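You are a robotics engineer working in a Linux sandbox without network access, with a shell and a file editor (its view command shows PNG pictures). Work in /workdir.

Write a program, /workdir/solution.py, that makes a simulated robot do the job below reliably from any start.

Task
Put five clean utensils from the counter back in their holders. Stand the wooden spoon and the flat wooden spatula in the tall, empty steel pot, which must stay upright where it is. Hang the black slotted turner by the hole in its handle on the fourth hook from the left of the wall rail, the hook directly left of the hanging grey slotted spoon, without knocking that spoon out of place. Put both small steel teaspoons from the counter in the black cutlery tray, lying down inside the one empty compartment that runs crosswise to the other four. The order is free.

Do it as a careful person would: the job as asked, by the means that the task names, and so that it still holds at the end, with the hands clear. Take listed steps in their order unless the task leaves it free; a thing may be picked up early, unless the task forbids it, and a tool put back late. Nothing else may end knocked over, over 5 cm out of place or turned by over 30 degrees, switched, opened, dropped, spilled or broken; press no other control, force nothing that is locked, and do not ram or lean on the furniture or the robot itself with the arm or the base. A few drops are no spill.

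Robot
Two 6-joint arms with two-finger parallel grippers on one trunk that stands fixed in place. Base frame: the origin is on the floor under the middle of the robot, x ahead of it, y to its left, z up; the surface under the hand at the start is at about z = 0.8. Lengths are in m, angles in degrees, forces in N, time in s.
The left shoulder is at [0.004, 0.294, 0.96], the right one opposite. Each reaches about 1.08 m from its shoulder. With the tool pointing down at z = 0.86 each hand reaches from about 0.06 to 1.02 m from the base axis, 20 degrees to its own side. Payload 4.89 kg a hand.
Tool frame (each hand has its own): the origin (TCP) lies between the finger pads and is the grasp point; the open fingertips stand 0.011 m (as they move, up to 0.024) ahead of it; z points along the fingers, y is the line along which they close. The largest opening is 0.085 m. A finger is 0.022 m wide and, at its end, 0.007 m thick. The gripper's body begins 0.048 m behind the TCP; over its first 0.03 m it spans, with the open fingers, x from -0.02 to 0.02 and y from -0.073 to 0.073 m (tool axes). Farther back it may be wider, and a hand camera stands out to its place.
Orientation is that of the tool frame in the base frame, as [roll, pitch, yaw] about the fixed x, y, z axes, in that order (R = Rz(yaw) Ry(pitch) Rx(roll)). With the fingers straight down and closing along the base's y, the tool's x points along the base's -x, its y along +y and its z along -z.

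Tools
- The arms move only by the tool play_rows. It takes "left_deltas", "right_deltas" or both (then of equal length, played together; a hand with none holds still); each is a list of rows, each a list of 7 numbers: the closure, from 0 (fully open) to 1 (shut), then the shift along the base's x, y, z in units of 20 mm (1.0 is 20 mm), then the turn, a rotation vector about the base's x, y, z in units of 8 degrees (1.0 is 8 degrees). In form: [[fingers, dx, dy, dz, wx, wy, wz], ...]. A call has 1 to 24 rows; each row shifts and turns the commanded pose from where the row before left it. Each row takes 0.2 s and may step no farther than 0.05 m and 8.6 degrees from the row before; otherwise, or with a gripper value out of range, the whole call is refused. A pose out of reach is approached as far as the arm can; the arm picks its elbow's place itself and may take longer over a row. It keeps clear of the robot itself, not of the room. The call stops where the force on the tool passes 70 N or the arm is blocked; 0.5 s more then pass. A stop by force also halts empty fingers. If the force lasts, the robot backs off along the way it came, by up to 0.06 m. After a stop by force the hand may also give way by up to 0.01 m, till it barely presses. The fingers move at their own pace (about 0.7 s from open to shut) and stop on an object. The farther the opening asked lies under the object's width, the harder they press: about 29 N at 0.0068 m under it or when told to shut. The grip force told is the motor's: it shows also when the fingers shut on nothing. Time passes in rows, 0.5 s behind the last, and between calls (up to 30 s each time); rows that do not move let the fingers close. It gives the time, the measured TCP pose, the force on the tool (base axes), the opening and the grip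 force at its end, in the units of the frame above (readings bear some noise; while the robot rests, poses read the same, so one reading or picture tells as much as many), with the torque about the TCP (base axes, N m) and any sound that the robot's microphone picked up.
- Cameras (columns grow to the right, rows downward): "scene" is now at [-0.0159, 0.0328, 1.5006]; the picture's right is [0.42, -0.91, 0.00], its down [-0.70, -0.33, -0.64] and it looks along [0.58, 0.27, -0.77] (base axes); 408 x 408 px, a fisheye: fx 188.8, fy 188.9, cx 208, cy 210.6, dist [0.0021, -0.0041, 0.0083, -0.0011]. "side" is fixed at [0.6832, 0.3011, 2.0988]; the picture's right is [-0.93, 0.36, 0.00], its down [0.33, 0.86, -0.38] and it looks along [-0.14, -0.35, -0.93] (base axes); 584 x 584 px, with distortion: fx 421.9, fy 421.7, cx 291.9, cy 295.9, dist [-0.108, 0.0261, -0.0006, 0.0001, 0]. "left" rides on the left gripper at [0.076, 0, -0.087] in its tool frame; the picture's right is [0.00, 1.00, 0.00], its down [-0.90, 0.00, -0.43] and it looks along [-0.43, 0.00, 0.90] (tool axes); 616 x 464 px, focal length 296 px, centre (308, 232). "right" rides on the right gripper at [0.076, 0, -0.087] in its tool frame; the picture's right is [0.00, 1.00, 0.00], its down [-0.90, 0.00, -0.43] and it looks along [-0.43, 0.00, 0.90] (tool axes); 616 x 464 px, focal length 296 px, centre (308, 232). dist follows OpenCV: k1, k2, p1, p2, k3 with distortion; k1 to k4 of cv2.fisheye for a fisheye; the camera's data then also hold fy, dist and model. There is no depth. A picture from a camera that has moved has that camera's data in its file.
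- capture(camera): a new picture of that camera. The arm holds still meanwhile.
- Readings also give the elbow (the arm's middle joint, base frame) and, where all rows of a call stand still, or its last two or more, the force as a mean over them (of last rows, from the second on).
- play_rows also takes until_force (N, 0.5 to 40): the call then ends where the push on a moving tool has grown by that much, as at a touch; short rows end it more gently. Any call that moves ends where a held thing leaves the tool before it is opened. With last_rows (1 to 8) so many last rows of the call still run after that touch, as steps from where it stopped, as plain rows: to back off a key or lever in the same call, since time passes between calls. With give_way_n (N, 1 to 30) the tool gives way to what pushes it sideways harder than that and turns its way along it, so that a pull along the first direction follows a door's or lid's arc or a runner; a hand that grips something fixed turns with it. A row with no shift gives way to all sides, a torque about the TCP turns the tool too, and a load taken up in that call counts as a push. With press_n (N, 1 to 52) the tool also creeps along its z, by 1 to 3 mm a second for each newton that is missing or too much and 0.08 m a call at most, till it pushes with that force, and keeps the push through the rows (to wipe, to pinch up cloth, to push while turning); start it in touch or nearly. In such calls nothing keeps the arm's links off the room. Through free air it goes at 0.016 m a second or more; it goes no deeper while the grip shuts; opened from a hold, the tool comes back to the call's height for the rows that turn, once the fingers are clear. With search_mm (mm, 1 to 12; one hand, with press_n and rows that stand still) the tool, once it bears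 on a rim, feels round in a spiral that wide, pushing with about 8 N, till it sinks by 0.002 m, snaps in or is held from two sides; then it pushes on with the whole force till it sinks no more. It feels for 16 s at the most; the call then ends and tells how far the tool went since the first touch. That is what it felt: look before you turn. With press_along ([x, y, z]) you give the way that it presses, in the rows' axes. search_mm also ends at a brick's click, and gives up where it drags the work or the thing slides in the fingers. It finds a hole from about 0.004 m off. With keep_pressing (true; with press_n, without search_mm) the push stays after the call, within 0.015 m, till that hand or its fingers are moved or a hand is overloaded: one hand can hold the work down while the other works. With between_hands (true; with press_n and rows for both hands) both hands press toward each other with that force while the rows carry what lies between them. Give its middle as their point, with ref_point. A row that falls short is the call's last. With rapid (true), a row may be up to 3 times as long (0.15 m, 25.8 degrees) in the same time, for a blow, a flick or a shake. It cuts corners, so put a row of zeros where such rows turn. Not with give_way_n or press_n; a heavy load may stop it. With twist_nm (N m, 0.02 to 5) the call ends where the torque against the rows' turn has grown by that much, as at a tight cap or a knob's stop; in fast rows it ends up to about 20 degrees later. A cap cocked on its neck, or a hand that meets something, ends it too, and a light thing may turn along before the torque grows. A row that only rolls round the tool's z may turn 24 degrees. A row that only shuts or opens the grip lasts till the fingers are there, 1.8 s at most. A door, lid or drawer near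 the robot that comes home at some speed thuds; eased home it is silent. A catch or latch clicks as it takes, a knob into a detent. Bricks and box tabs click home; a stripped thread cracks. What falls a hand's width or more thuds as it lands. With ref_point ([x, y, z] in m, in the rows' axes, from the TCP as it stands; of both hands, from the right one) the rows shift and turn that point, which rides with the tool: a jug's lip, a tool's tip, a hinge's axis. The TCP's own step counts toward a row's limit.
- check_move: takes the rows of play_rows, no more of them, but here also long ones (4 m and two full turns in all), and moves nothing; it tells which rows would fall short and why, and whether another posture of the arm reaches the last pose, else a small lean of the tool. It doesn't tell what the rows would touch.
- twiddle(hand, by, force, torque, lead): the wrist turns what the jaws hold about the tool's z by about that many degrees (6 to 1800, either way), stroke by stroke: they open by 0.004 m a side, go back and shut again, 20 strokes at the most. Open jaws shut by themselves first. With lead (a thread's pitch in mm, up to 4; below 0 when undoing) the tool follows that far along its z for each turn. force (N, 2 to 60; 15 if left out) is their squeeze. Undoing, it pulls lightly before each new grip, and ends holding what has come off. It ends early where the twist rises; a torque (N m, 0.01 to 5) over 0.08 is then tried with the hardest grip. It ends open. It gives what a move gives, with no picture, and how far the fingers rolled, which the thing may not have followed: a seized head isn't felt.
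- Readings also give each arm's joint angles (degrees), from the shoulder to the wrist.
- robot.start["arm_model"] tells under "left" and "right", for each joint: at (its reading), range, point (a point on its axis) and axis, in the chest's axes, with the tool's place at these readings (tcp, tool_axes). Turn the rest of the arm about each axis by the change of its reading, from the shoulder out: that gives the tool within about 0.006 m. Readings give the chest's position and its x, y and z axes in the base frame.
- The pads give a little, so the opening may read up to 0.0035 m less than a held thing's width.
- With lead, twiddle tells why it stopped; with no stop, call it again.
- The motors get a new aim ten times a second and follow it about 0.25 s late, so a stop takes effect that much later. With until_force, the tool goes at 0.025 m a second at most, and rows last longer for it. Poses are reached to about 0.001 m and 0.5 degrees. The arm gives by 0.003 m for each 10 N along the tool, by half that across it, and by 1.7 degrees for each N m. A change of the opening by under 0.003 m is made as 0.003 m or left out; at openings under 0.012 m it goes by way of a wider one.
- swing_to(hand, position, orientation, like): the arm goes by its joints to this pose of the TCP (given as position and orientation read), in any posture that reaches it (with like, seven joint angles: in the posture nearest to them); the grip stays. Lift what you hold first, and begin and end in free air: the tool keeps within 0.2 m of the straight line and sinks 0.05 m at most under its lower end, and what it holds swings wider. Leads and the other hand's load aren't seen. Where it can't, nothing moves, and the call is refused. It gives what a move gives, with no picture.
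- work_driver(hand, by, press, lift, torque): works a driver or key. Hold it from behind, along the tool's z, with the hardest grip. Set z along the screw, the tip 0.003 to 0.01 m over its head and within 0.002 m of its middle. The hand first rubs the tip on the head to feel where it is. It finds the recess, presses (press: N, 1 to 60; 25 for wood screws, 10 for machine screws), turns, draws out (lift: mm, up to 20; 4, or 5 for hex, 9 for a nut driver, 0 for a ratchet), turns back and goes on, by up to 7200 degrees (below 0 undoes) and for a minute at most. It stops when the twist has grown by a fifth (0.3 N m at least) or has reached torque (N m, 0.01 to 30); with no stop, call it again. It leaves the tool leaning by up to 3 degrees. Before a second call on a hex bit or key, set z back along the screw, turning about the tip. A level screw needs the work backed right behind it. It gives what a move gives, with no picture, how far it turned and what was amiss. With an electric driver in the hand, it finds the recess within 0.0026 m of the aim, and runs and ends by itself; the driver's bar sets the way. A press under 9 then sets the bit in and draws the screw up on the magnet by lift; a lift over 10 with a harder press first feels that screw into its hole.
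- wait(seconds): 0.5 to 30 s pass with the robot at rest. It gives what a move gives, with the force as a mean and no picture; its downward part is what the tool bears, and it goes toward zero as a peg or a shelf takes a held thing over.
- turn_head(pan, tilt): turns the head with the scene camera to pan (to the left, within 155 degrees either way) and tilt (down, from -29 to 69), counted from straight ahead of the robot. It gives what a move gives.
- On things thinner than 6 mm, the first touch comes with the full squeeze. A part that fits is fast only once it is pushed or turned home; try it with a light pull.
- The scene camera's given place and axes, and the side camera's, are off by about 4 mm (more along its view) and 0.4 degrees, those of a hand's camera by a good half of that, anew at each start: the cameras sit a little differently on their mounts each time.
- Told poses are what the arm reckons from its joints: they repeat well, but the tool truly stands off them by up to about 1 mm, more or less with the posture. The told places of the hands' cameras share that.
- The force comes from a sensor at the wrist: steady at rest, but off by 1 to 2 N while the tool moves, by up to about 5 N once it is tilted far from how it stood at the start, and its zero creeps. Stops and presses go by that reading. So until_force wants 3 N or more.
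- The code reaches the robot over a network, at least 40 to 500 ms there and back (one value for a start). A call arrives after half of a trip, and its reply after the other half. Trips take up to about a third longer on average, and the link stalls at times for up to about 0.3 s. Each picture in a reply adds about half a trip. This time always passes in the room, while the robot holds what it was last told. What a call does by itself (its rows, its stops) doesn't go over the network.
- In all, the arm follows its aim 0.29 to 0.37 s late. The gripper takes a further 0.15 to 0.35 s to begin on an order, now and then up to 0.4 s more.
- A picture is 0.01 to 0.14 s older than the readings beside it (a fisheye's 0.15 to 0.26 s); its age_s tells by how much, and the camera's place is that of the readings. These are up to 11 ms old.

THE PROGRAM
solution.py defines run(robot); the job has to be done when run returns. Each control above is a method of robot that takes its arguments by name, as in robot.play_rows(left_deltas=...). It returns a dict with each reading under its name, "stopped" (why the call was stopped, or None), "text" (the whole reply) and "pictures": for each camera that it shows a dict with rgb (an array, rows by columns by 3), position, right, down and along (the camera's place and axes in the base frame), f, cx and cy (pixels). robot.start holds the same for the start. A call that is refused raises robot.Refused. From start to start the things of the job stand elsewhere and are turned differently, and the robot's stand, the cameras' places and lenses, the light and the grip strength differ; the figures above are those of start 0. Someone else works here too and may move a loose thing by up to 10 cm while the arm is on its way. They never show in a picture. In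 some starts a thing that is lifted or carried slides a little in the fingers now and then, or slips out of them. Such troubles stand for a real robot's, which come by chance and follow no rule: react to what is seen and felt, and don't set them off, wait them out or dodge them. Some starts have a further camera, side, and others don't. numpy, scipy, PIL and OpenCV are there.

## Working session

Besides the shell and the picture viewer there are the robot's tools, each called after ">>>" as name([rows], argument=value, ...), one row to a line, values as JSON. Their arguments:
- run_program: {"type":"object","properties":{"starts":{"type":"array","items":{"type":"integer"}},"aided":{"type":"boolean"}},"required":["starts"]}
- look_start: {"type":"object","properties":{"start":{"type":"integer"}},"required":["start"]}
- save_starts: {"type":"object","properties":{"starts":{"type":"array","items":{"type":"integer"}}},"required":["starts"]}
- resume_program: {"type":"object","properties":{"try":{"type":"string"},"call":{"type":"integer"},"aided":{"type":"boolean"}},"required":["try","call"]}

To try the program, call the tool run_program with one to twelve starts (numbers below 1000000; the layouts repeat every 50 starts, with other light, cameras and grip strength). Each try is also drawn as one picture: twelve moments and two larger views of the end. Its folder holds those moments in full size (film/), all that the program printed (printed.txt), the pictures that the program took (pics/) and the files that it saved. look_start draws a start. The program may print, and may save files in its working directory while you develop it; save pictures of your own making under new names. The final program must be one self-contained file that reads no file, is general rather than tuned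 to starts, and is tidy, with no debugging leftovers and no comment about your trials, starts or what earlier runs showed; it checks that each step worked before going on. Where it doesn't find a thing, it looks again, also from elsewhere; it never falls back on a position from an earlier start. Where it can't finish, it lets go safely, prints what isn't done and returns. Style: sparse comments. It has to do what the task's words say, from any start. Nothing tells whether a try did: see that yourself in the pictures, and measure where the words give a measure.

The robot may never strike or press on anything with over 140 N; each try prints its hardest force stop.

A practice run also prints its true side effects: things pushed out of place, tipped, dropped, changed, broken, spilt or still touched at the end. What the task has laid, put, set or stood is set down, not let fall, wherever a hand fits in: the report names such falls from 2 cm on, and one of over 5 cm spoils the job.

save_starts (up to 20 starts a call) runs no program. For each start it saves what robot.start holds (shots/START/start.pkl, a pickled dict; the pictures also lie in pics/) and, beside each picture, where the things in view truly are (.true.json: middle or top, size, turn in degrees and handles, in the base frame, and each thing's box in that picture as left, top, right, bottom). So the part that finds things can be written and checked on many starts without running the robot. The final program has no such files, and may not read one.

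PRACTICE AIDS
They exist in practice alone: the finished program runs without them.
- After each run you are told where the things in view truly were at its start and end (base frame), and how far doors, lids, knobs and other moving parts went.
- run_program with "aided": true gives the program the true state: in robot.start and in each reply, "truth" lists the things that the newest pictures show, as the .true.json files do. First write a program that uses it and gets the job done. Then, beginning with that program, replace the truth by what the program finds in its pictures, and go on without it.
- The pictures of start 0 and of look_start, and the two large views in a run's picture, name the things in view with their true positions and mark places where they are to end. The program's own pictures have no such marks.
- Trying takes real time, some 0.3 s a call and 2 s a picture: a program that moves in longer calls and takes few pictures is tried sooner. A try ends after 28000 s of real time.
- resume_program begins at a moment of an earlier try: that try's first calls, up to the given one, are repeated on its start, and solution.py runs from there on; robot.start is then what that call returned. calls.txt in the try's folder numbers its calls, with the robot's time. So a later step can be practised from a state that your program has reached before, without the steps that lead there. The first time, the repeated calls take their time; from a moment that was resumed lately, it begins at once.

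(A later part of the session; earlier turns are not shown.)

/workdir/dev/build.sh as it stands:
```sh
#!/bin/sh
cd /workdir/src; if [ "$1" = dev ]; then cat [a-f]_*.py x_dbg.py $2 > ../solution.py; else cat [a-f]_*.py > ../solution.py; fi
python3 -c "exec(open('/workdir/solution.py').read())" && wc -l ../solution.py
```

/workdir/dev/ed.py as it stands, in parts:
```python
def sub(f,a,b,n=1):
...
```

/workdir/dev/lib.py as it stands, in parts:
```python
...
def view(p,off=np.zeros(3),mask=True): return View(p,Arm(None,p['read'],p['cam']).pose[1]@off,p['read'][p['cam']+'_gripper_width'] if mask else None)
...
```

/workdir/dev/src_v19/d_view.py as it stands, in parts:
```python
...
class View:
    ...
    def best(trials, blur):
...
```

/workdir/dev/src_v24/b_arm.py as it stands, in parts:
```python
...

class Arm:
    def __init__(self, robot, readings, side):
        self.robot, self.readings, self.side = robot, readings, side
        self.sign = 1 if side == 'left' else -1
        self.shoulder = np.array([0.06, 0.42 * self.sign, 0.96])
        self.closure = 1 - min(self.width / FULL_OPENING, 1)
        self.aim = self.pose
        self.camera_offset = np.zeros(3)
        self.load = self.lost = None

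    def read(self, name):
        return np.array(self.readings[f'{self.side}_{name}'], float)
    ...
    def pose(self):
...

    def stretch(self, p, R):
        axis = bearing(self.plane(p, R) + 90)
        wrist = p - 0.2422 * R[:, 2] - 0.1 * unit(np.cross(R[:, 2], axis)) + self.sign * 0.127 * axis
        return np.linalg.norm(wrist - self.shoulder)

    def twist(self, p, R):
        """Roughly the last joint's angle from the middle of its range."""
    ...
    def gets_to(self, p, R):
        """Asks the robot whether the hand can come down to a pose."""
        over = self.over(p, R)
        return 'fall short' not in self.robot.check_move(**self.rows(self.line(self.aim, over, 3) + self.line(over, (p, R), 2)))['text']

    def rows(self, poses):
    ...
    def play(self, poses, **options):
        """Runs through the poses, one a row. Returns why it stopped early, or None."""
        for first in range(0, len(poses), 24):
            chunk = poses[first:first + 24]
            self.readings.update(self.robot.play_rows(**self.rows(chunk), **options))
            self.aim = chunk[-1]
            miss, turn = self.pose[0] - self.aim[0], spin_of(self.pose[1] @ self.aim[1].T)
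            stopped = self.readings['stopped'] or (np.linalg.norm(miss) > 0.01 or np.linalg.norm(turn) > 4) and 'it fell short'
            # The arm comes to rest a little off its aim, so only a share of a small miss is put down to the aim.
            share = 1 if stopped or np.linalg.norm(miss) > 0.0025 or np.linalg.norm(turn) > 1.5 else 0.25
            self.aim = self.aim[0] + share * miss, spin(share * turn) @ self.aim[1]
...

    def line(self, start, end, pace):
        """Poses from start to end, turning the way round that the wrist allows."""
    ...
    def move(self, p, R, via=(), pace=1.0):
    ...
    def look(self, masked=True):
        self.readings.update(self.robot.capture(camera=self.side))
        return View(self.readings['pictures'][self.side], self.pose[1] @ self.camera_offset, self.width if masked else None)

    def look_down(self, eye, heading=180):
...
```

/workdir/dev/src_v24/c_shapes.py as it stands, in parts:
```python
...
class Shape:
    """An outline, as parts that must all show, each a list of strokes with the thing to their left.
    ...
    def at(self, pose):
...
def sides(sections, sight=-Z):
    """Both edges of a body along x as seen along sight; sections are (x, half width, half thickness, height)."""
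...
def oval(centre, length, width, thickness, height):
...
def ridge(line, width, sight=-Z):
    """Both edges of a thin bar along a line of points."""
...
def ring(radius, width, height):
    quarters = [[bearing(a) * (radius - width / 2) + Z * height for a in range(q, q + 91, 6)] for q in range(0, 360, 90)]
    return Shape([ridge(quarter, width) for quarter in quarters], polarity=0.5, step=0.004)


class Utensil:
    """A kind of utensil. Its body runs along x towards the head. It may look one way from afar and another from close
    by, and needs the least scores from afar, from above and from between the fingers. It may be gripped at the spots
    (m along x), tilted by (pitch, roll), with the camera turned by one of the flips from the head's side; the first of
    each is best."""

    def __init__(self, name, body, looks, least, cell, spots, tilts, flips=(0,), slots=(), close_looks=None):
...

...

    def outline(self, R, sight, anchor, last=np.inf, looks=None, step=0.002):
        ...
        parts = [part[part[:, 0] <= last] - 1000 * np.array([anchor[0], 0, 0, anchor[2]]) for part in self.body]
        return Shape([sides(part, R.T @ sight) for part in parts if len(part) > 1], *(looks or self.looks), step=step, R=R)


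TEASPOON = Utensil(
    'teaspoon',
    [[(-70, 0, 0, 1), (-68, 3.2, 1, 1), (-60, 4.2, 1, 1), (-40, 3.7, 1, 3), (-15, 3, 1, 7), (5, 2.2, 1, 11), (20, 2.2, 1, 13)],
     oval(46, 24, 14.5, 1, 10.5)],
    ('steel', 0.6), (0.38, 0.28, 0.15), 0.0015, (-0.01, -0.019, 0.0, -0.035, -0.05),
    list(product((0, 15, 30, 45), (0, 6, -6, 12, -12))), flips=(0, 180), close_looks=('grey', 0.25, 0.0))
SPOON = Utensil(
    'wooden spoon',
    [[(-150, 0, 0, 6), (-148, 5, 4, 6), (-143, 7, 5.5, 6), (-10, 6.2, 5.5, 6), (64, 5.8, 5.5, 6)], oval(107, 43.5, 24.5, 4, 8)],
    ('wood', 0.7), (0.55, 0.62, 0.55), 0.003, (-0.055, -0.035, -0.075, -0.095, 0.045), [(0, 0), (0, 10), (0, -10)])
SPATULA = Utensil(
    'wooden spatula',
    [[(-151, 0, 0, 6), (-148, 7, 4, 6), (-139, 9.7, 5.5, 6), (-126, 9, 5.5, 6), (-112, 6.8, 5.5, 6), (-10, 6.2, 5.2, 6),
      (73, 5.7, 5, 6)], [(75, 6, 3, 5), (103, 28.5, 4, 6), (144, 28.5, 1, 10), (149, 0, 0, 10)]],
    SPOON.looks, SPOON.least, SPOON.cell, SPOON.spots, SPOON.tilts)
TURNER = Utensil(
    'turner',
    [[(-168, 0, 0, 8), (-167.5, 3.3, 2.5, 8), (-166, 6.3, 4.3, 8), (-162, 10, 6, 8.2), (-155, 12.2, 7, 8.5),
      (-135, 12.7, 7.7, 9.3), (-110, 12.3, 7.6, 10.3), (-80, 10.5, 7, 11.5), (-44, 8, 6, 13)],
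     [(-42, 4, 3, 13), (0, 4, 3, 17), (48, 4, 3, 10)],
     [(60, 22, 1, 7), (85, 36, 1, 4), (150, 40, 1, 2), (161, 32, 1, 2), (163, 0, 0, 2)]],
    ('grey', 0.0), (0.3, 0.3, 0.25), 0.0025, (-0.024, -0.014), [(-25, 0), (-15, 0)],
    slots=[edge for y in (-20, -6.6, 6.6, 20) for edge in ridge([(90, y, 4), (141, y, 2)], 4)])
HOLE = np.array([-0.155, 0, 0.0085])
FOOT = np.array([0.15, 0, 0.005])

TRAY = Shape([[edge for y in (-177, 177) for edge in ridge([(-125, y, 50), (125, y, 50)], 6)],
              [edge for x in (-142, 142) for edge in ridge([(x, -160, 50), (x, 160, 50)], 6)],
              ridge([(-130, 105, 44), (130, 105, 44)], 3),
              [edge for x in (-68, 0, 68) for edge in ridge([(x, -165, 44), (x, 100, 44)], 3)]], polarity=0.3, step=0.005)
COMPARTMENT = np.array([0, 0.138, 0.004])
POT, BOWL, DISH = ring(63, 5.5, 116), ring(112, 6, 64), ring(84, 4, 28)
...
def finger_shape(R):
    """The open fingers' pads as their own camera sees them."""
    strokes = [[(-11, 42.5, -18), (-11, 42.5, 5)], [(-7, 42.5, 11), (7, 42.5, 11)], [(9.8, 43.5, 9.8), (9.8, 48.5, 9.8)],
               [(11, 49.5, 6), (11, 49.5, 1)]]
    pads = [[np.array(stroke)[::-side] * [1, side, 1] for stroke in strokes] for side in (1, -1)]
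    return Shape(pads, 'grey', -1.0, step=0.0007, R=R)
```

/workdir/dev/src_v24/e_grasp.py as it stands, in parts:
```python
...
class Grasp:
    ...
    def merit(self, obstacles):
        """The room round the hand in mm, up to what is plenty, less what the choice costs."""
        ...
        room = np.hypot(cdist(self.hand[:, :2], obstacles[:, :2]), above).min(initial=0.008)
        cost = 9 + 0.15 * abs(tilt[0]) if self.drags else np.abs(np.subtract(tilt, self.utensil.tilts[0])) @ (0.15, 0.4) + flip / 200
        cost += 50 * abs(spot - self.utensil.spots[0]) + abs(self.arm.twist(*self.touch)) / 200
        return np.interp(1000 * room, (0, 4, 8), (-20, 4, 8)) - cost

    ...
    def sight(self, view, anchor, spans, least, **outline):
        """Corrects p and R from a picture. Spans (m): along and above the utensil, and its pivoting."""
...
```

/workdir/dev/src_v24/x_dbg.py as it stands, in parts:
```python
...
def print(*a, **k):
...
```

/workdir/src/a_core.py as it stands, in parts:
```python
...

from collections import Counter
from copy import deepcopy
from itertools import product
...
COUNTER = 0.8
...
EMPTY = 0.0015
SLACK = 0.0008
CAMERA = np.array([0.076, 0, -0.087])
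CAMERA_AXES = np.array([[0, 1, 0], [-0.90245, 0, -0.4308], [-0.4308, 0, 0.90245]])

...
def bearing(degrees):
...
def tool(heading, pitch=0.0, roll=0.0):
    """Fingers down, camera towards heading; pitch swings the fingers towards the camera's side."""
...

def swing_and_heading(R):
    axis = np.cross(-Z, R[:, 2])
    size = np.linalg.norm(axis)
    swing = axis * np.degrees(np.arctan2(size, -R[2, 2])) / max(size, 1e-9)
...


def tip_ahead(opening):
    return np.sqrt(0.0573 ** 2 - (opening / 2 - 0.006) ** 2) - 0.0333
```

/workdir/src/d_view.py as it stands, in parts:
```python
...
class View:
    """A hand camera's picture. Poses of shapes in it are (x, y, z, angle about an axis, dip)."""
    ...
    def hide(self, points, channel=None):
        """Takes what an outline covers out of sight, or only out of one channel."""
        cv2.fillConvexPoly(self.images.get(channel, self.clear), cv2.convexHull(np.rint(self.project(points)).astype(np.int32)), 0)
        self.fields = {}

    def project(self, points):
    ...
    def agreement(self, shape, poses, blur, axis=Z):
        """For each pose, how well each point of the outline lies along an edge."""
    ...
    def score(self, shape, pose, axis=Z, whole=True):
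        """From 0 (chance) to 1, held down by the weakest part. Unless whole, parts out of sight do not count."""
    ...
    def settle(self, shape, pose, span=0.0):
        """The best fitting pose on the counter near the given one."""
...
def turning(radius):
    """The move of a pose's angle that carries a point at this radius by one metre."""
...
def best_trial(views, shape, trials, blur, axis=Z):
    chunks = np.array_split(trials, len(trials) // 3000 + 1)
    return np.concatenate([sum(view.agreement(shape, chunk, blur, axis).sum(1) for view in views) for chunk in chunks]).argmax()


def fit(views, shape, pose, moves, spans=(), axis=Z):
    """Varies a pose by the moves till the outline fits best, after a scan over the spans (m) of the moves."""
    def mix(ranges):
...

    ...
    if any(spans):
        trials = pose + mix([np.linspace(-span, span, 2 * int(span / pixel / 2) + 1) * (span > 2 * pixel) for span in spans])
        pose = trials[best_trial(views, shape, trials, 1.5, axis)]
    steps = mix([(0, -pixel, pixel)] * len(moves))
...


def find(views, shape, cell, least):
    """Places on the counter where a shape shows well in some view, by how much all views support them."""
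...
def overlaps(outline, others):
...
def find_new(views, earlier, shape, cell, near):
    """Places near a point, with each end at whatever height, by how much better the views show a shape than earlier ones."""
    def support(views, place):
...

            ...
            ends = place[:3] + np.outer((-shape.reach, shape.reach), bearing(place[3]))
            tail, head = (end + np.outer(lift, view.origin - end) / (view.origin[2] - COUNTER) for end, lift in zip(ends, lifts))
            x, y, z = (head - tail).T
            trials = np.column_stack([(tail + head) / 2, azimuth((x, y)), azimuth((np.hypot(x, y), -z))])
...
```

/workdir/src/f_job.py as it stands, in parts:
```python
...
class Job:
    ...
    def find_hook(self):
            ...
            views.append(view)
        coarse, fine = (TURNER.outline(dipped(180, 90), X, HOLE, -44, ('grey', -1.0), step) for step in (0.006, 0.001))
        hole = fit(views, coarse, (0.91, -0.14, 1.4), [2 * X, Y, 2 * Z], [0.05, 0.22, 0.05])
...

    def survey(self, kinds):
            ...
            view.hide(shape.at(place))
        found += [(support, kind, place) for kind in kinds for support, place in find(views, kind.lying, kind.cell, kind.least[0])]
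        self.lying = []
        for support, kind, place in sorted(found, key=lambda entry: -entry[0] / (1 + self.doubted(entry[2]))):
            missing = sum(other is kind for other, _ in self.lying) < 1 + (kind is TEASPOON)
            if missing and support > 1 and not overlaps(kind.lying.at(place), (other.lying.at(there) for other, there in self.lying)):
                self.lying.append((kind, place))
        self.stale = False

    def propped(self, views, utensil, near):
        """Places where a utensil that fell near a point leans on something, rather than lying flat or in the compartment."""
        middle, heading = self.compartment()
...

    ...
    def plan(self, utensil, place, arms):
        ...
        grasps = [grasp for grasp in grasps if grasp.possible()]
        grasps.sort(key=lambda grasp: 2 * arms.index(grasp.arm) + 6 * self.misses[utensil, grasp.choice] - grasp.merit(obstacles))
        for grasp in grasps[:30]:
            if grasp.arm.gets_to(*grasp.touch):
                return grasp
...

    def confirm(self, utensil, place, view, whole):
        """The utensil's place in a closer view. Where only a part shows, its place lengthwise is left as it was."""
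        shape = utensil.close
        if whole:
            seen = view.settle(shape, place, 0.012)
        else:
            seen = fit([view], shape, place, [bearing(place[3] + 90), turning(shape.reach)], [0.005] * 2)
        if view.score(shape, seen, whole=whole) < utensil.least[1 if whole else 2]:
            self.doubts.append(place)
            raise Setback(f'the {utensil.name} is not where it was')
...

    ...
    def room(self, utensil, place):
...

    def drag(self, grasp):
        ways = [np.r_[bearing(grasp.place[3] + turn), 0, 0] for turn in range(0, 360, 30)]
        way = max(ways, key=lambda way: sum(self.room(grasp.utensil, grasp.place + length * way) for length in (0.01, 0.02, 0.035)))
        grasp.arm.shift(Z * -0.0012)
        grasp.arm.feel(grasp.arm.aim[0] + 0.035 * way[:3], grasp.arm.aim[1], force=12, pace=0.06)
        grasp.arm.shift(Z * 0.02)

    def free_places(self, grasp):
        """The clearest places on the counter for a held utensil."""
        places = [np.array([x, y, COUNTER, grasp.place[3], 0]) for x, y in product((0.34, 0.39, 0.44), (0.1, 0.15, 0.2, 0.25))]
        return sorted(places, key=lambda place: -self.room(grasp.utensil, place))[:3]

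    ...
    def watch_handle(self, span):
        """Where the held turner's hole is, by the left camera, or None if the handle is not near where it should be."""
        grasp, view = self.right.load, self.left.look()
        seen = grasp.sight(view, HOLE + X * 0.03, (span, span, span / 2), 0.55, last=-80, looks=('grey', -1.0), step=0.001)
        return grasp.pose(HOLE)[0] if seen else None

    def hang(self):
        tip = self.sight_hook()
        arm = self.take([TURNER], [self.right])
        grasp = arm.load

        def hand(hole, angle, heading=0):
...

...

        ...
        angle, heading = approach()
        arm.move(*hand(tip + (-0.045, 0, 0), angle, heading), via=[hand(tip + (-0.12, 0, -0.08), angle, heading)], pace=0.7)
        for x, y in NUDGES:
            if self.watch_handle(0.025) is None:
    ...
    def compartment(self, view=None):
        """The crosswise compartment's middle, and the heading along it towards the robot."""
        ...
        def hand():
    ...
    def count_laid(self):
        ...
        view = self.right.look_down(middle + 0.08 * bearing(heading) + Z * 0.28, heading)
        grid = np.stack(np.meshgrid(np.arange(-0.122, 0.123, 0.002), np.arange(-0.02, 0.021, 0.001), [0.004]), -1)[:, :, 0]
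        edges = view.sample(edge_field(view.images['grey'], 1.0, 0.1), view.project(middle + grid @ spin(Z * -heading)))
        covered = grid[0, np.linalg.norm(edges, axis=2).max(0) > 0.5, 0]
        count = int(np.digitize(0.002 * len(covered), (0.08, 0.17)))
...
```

```bash
cd /workdir/dev; python3 - <<'E'
from ed import sub
sub('a_core.py', 'SLACK = 0.0008\n', 'SLACK = 0.0008\nHAND_LENGTH = 0.2422\n')
sub('a_core.py', '''def swing_and_heading(R):
''', '''def swing_and_heading(R):
    """Splits the tool's turn into a swing of the fingers from straight down and the camera's heading."""
''')
sub('a_core.py', '''def tip_ahead(opening):
''', '''def tip_ahead(opening):
    """How far the fingertips stand ahead of the TCP."""
''')
sub('b_arm.py', '0.2422', 'HAND_LENGTH', 0)
sub('b_arm.py', '''class Arm:
''', '''class Arm:
    """One arm. Its poses are a position p and a rotation matrix R of the tool."""

''')
sub('b_arm.py', '''    def stretch(self, p, R):
''', '''    def stretch(self, p, R):
        """The distance that upper arm and forearm have to span."""
''')
sub('b_arm.py', '''        return 'fall short' not in self.robot.check_move(**self.rows(self.line(self.aim, over, 3) + self.line(over, (p, R), 2)))['text']
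''', '''        rows = self.rows(self.line(self.aim, over, 3) + self.line(over, (p, R), 2))
        return 'fall short' not in self.robot.check_move(**rows)['text']
''')
sub('b_arm.py', '''            stopped = self.readings['stopped'] or (np.linalg.norm(miss) > 0.01 or np.linalg.norm(turn) > 4) and 'it fell short'
''', '''            distance, angle = np.linalg.norm(miss), np.linalg.norm(turn)
            stopped = self.readings['stopped'] or ('it fell short' if distance > 0.01 or angle > 4 else None)
''')
sub('b_arm.py', "share = 1 if stopped or np.linalg.norm(miss) > 0.0025 or np.linalg.norm(turn) > 1.5 else 0.25", "share = 1 if stopped or distance > 0.0025 or angle > 1.5 else 0.25")
sub('b_arm.py', '''        return View(self.readings['pictures'][self.side], self.pose[1] @ self.camera_offset, self.width if masked else None)
''', '''        picture = self.readings['pictures'][self.side]
        return View(picture, self.pose[1] @ self.camera_offset, self.width if masked else None)
''')
sub('c_shapes.py', '''    quarters = [[bearing(a) * (radius - width / 2) + Z * height for a in range(q, q + 91, 6)] for q in range(0, 360, 90)]
''', '''    circle = [bearing(angle) * (radius - width / 2) + Z * height for angle in range(0, 361, 6)]
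    quarters = [circle[first:first + 16] for first in range(0, 60, 15)]
''')
sub('c_shapes.py', '''        return Shape([sides(part, R.T @ sight) for part in parts if len(part) > 1], *(looks or self.looks), step=step, R=R)
''', '''        edges = [sides(part, R.T @ sight) for part in parts if len(part) > 1]
        return Shape(edges, *(looks or self.looks), step=step, R=R)
''')
s=open('/workdir/src/c_shapes.py').read()
a=s.index('TEASPOON = Utensil('); b=s.index('HOLE = ')
s=s[:a]+'''TEASPOON = Utensil(
    'teaspoon',
    [[(-70, 0, 0, 1), (-68, 3.2, 1, 1), (-60, 4.2, 1, 1), (-40, 3.7, 1, 3), (-15, 3, 1, 7), (5, 2.2, 1, 11),
      (20, 2.2, 1, 13)],
     oval(46, 24, 14.5, 1, 10.5)],
    looks=('steel', 0.6), close_looks=('grey', 0.25, 0.0), least=Scores(0.38, 0.28, 0.15), cell=0.0015,
    spots=(-0.01, -0.019, 0.0, -0.035, -0.05), tilts=list(product((0, 15, 30, 45), (0, 6, -6, 12, -12))),
    flips=(0, 180))
WOODEN = dict(looks=('wood', 0.7), least=Scores(0.55, 0.62, 0.55), cell=0.003,
              spots=(-0.055, -0.035, -0.075, -0.095, 0.045), tilts=[(0, 0), (0, 10), (0, -10)])
SPOON = Utensil(
    'wooden spoon',
    [[(-150, 0, 0, 6), (-148, 5, 4, 6), (-143, 7, 5.5, 6), (-10, 6.2, 5.5, 6), (64, 5.8, 5.5, 6)],
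     oval(107, 43.5, 24.5, 4, 8)],
    **WOODEN)
SPATULA = Utensil(
    'wooden spatula',
    [[(-151, 0, 0, 6), (-148, 7, 4, 6), (-139, 9.7, 5.5, 6), (-126, 9, 5.5, 6), (-112, 6.8, 5.5, 6),
      (-10, 6.2, 5.2, 6), (73, 5.7, 5, 6)],
     [(75, 6, 3, 5), (103, 28.5, 4, 6), (144, 28.5, 1, 10), (149, 0, 0, 10)]],
    **WOODEN)
TURNER = Utensil(
    'turner',
    [[(-168, 0, 0, 8), (-167.5, 3.3, 2.5, 8), (-166, 6.3, 4.3, 8), (-162, 10, 6, 8.2), (-155, 12.2, 7, 8.5),
      (-135, 12.7, 7.7, 9.3), (-110, 12.3, 7.6, 10.3), (-80, 10.5, 7, 11.5), (-44, 8, 6, 13)],
     [(-42, 4, 3, 13), (0, 4, 3, 17), (48, 4, 3, 10)],
     [(60, 22, 1, 7), (85, 36, 1, 4), (150, 40, 1, 2), (161, 32, 1, 2), (163, 0, 0, 2)]],
    looks=('grey', 0.0), least=Scores(0.3, 0.3, 0.25), cell=0.0025, spots=(-0.024, -0.014), tilts=[(-25, 0), (-15, 0)],
    slots=[edge for y in (-20, -6.6, 6.6, 20) for edge in ridge([(90, y, 4), (141, y, 2)], 4)])
'''+s[b:]
open('/workdir/src/c_shapes.py','w').write(s)
sub('c_shapes.py', '''class Utensil:
    """A kind of utensil. Its body runs along x towards the head. It may look one way from afar and another from close
    by, and needs the least scores from afar, from above and from between the fingers. It may be gripped at the spots
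    (m along x), tilted by (pitch, roll), with the camera turned by one of the flips from the head's side; the first of
    each is best."""
''', '''Scores = namedtuple('Scores', 'afar above between_fingers')


class Utensil:
    """A kind of utensil. Its body runs along x towards the head, and it counts as seen from the least scores on.
    It may be gripped at the spots (m along x), tilted by (pitch, roll), with the camera turned by one of the flips
    from the head's side; the first of each is best."""
''')
sub('a_core.py', 'from collections import Counter\n', 'from collections import Counter, namedtuple\n')
sub('c_shapes.py', '''ridge([(x, -165, 44), (x, 100, 44)], 3)]], polarity=0.3, step=0.005)''', '''ridge([(x, -165, 44), (x, 100, 44)], 3)]],
             polarity=0.3, step=0.005)''')
sub('c_shapes.py', '''    strokes = [[(-11, 42.5, -18), (-11, 42.5, 5)], [(-7, 42.5, 11), (7, 42.5, 11)], [(9.8, 43.5, 9.8), (9.8, 48.5, 9.8)],
               [(11, 49.5, 6), (11, 49.5, 1)]]''', '''    strokes = [[(-11, 42.5, -18), (-11, 42.5, 5)], [(-7, 42.5, 11), (7, 42.5, 11)],
               [(9.8, 43.5, 9.8), (9.8, 48.5, 9.8)], [(11, 49.5, 6), (11, 49.5, 1)]]''')
sub('d_view.py', '''        cv2.fillConvexPoly(self.images.get(channel, self.clear), cv2.convexHull(np.rint(self.project(points)).astype(np.int32)), 0)
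''', '''        hull = cv2.convexHull(np.rint(self.project(points)).astype(np.int32))
        cv2.fillConvexPoly(self.images.get(channel, self.clear), hull, 0)
''')
sub('d_view.py', '''    return np.concatenate([sum(view.agreement(shape, chunk, blur, axis).sum(1) for view in views) for chunk in chunks]).argmax()
''', '''    totals = [sum(view.agreement(shape, chunk, blur, axis).sum(1) for view in views) for chunk in chunks]
    return np.concatenate(totals).argmax()
''')
sub('d_view.py', '''        trials = pose + mix([np.linspace(-span, span, 2 * int(span / pixel / 2) + 1) * (span > 2 * pixel) for span in spans])
''', '''        scans = [np.linspace(-span, span, 2 * int(span / pixel / 2) + 1) * (span > 2 * pixel) for span in spans]
        trials = pose + mix(scans)
''')
sub('d_view.py', '"""Places near a point, with each end at whatever height, by how much better the views show a shape than earlier ones."""', '"""Places near a point, each end at any height, by how much better the views show a shape than earlier ones."""')
sub('d_view.py', '''            tail, head = (end + np.outer(lift, view.origin - end) / (view.origin[2] - COUNTER) for end, lift in zip(ends, lifts))
''', '''            rays = (view.origin - ends) / (view.origin[2] - COUNTER)
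            tail, head = ends[:, None] + lifts[..., None] * rays[:, None]
''')
sub('e_grasp.py', '''        cost = 9 + 0.15 * abs(tilt[0]) if self.drags else np.abs(np.subtract(tilt, self.utensil.tilts[0])) @ (0.15, 0.4) + flip / 200
        cost += 50 * abs(spot - self.utensil.spots[0]) + abs(self.arm.twist(*self.touch)) / 200
''', '''        cost = 50 * abs(spot - self.utensil.spots[0]) + abs(self.arm.twist(*self.touch)) / 200
        if self.drags:
            cost += 9 + 0.15 * abs(tilt[0])
        else:
            cost += np.abs(np.subtract(tilt, self.utensil.tilts[0])) @ (0.15, 0.4) + flip / 200
''')
sub('f_job.py', '''        found += [(support, kind, place) for kind in kinds for support, place in find(views, kind.lying, kind.cell, kind.least[0])]
        self.lying = []
''', '''        for kind in kinds:
            found += [(support, kind, place) for support, place in find(views, kind.lying, kind.cell, kind.least.afar)]
        self.lying = []
''')
sub('f_job.py', '''            if missing and support > 1 and not overlaps(kind.lying.at(place), (other.lying.at(there) for other, there in self.lying)):
''', '''            others = (other.lying.at(there) for other, there in self.lying)
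            if missing and support > 1 and not overlaps(kind.lying.at(place), others):
''')
sub('f_job.py', '"""Places where a utensil that fell near a point leans on something, rather than lying flat or in the compartment."""', '"""Places where a utensil that fell near a point leans on something, other than inside the compartment."""')
sub('f_job.py', '''        grasps.sort(key=lambda grasp: 2 * arms.index(grasp.arm) + 6 * self.misses[utensil, grasp.choice] - grasp.merit(obstacles))
''', '''        grasps.sort(key=lambda grasp: 2 * arms.index(grasp.arm) + 6 * self.misses[utensil, grasp.choice]
                    - grasp.merit(obstacles))
''')
sub('f_job.py', '''        shape = utensil.close
        if whole:
            seen = view.settle(shape, place, 0.012)
        else:
            seen = fit([view], shape, place, [bearing(place[3] + 90), turning(shape.reach)], [0.005] * 2)
        if view.score(shape, seen, whole=whole) < utensil.least[1 if whole else 2]:
''', '''        shape, least = utensil.close, utensil.least.above if whole else utensil.least.between_fingers
        if whole:
            seen = view.settle(shape, place, 0.012)
        else:
            seen = fit([view], shape, place, [bearing(place[3] + 90), turning(shape.reach)], [0.005] * 2)
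        if view.score(shape, seen, whole=whole) < least:
''')
sub('f_job.py', '''    def drag(self, grasp):
        ways = [np.r_[bearing(grasp.place[3] + turn), 0, 0] for turn in range(0, 360, 30)]
        way = max(ways, key=lambda way: sum(self.room(grasp.utensil, grasp.place + length * way) for length in (0.01, 0.02, 0.035)))
''', '''    def drag(self, grasp):
        """Draws a hemmed-in utensil to where the fingers have room."""
        def room_along(way):
            return sum(self.room(grasp.utensil, grasp.place + length * way) for length in (0.01, 0.02, 0.035))

        way = max((np.r_[bearing(grasp.place[3] + turn), 0, 0] for turn in range(0, 360, 30)), key=room_along)
''')
sub('f_job.py', '''        places = [np.array([x, y, COUNTER, grasp.place[3], 0]) for x, y in product((0.34, 0.39, 0.44), (0.1, 0.15, 0.2, 0.25))]
''', '''        spots = product((0.34, 0.39, 0.44), (0.1, 0.15, 0.2, 0.25))
        places = [np.array([x, y, COUNTER, grasp.place[3], 0]) for x, y in spots]
''')
sub('f_job.py', '''        grasp, view = self.right.load, self.left.look()
        seen = grasp.sight(view, HOLE + X * 0.03, (span, span, span / 2), 0.55, last=-80, looks=('grey', -1.0), step=0.001)
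''', '''        grasp, view, spans = self.right.load, self.left.look(), (span, span, span / 2)
        seen = grasp.sight(view, HOLE + X * 0.03, spans, 0.55, last=-80, looks=DARK, step=0.001)
''')
sub('f_job.py', "('grey', -1.0)", 'DARK', 0)
sub('c_shapes.py', "HOLE = np.array", "DARK = 'grey', -1.0\nHOLE = np.array")
sub('c_shapes.py', "Shape(pads, 'grey', -1.0, step", "Shape(pads, *DARK, step")
sub('f_job.py', '''        arm.move(*hand(tip + (-0.045, 0, 0), angle, heading), via=[hand(tip + (-0.12, 0, -0.08), angle, heading)], pace=0.7)
''', '''        below = hand(tip + (-0.12, 0, -0.08), angle, heading)
        arm.move(*hand(tip + (-0.045, 0, 0), angle, heading), via=[below], pace=0.7)
''')
sub('f_job.py', '''        grid = np.stack(np.meshgrid(np.arange(-0.122, 0.123, 0.002), np.arange(-0.02, 0.021, 0.001), [0.004]), -1)[:, :, 0]
''', '''        along, across = np.meshgrid(np.arange(-0.122, 0.123, 0.002), np.arange(-0.02, 0.021, 0.001))
        grid = np.dstack([along, across, np.full_like(along, 0.004)])
''')
sub('f_job.py', "covered = grid[0, np.linalg.norm(edges, axis=2).max(0) > 0.5, 0]", "covered = along[0, np.linalg.norm(edges, axis=2).max(0) > 0.5]")
sub('f_job.py', '''    def hang(self):
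''', '''    def hang(self):
        """Threads the turner's hole over the hook's tip and lets go once the hook is felt to bear it."""
''')
E
cd /workdir/src; for f in [a-f]_*.py; do python3 - "$f" <<'E'
import sys
f=sys.argv[1]; s=open(f).read().strip('\n')+'\n'
open(f,'w').write(s if f.startswith('a_') else '\n\n'+s)
E
done; cd ..; dev/build.sh; awk 'length>120{print FNR": "length": "$0}' solution.py; python3 - <<'E'
import ast,re,numpy as np
src=open('/workdir/solution.py').read(); t=ast.parse(src)
names=[n.name for n in ast.walk(t) if isinstance(n,(ast.FunctionDef,ast.ClassDef))]+[x.id for n in t.body if isinstance(n,ast.Assign) for g in n.targets for x in ast.walk(g) if isinstance(x,ast.Name)]+[n.attr for n in ast.walk(t) if isinstance(n,ast.Attribute) and isinstance(n.ctx,ast.Store)]
print('once:',[n for n in set(names) if len(re.findall(r'\b'+n+r'\b',src))<2])
import glob
new={};exec(src,new); old={}; exec(''.join(open(f).read() for f in sorted(glob.glob('/workdir/dev/src_v24/[a-f]_*.py'))),old)
for k in ('POT','BOWL','DISH','TRAY'): assert np.allclose(new[k].points,old[k].points)
for k in ('TEASPOON','SPOON','SPATULA','TURNER'):
    a,b=new[k],old[k]
    for s in ('lying','close'):
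        x,y=getattr(a,s),getattr(b,s); assert np.allclose(x.points,y.points) and (x.channel,x.weights,x.strictness)==(y.channel,y.weights,y.strictness)
    assert (tuple(a.least),a.cell,a.spots,a.tilts,a.flips,a.looks)==(b.least,b.cell,b.spots,b.tilts,b.flips,b.looks)
print('same')
E
```

```text
1080 ../solution.py
once: []
same
```

```bash
cd /workdir; dev/build.sh dev
```

```text
1154 ../solution.py
```

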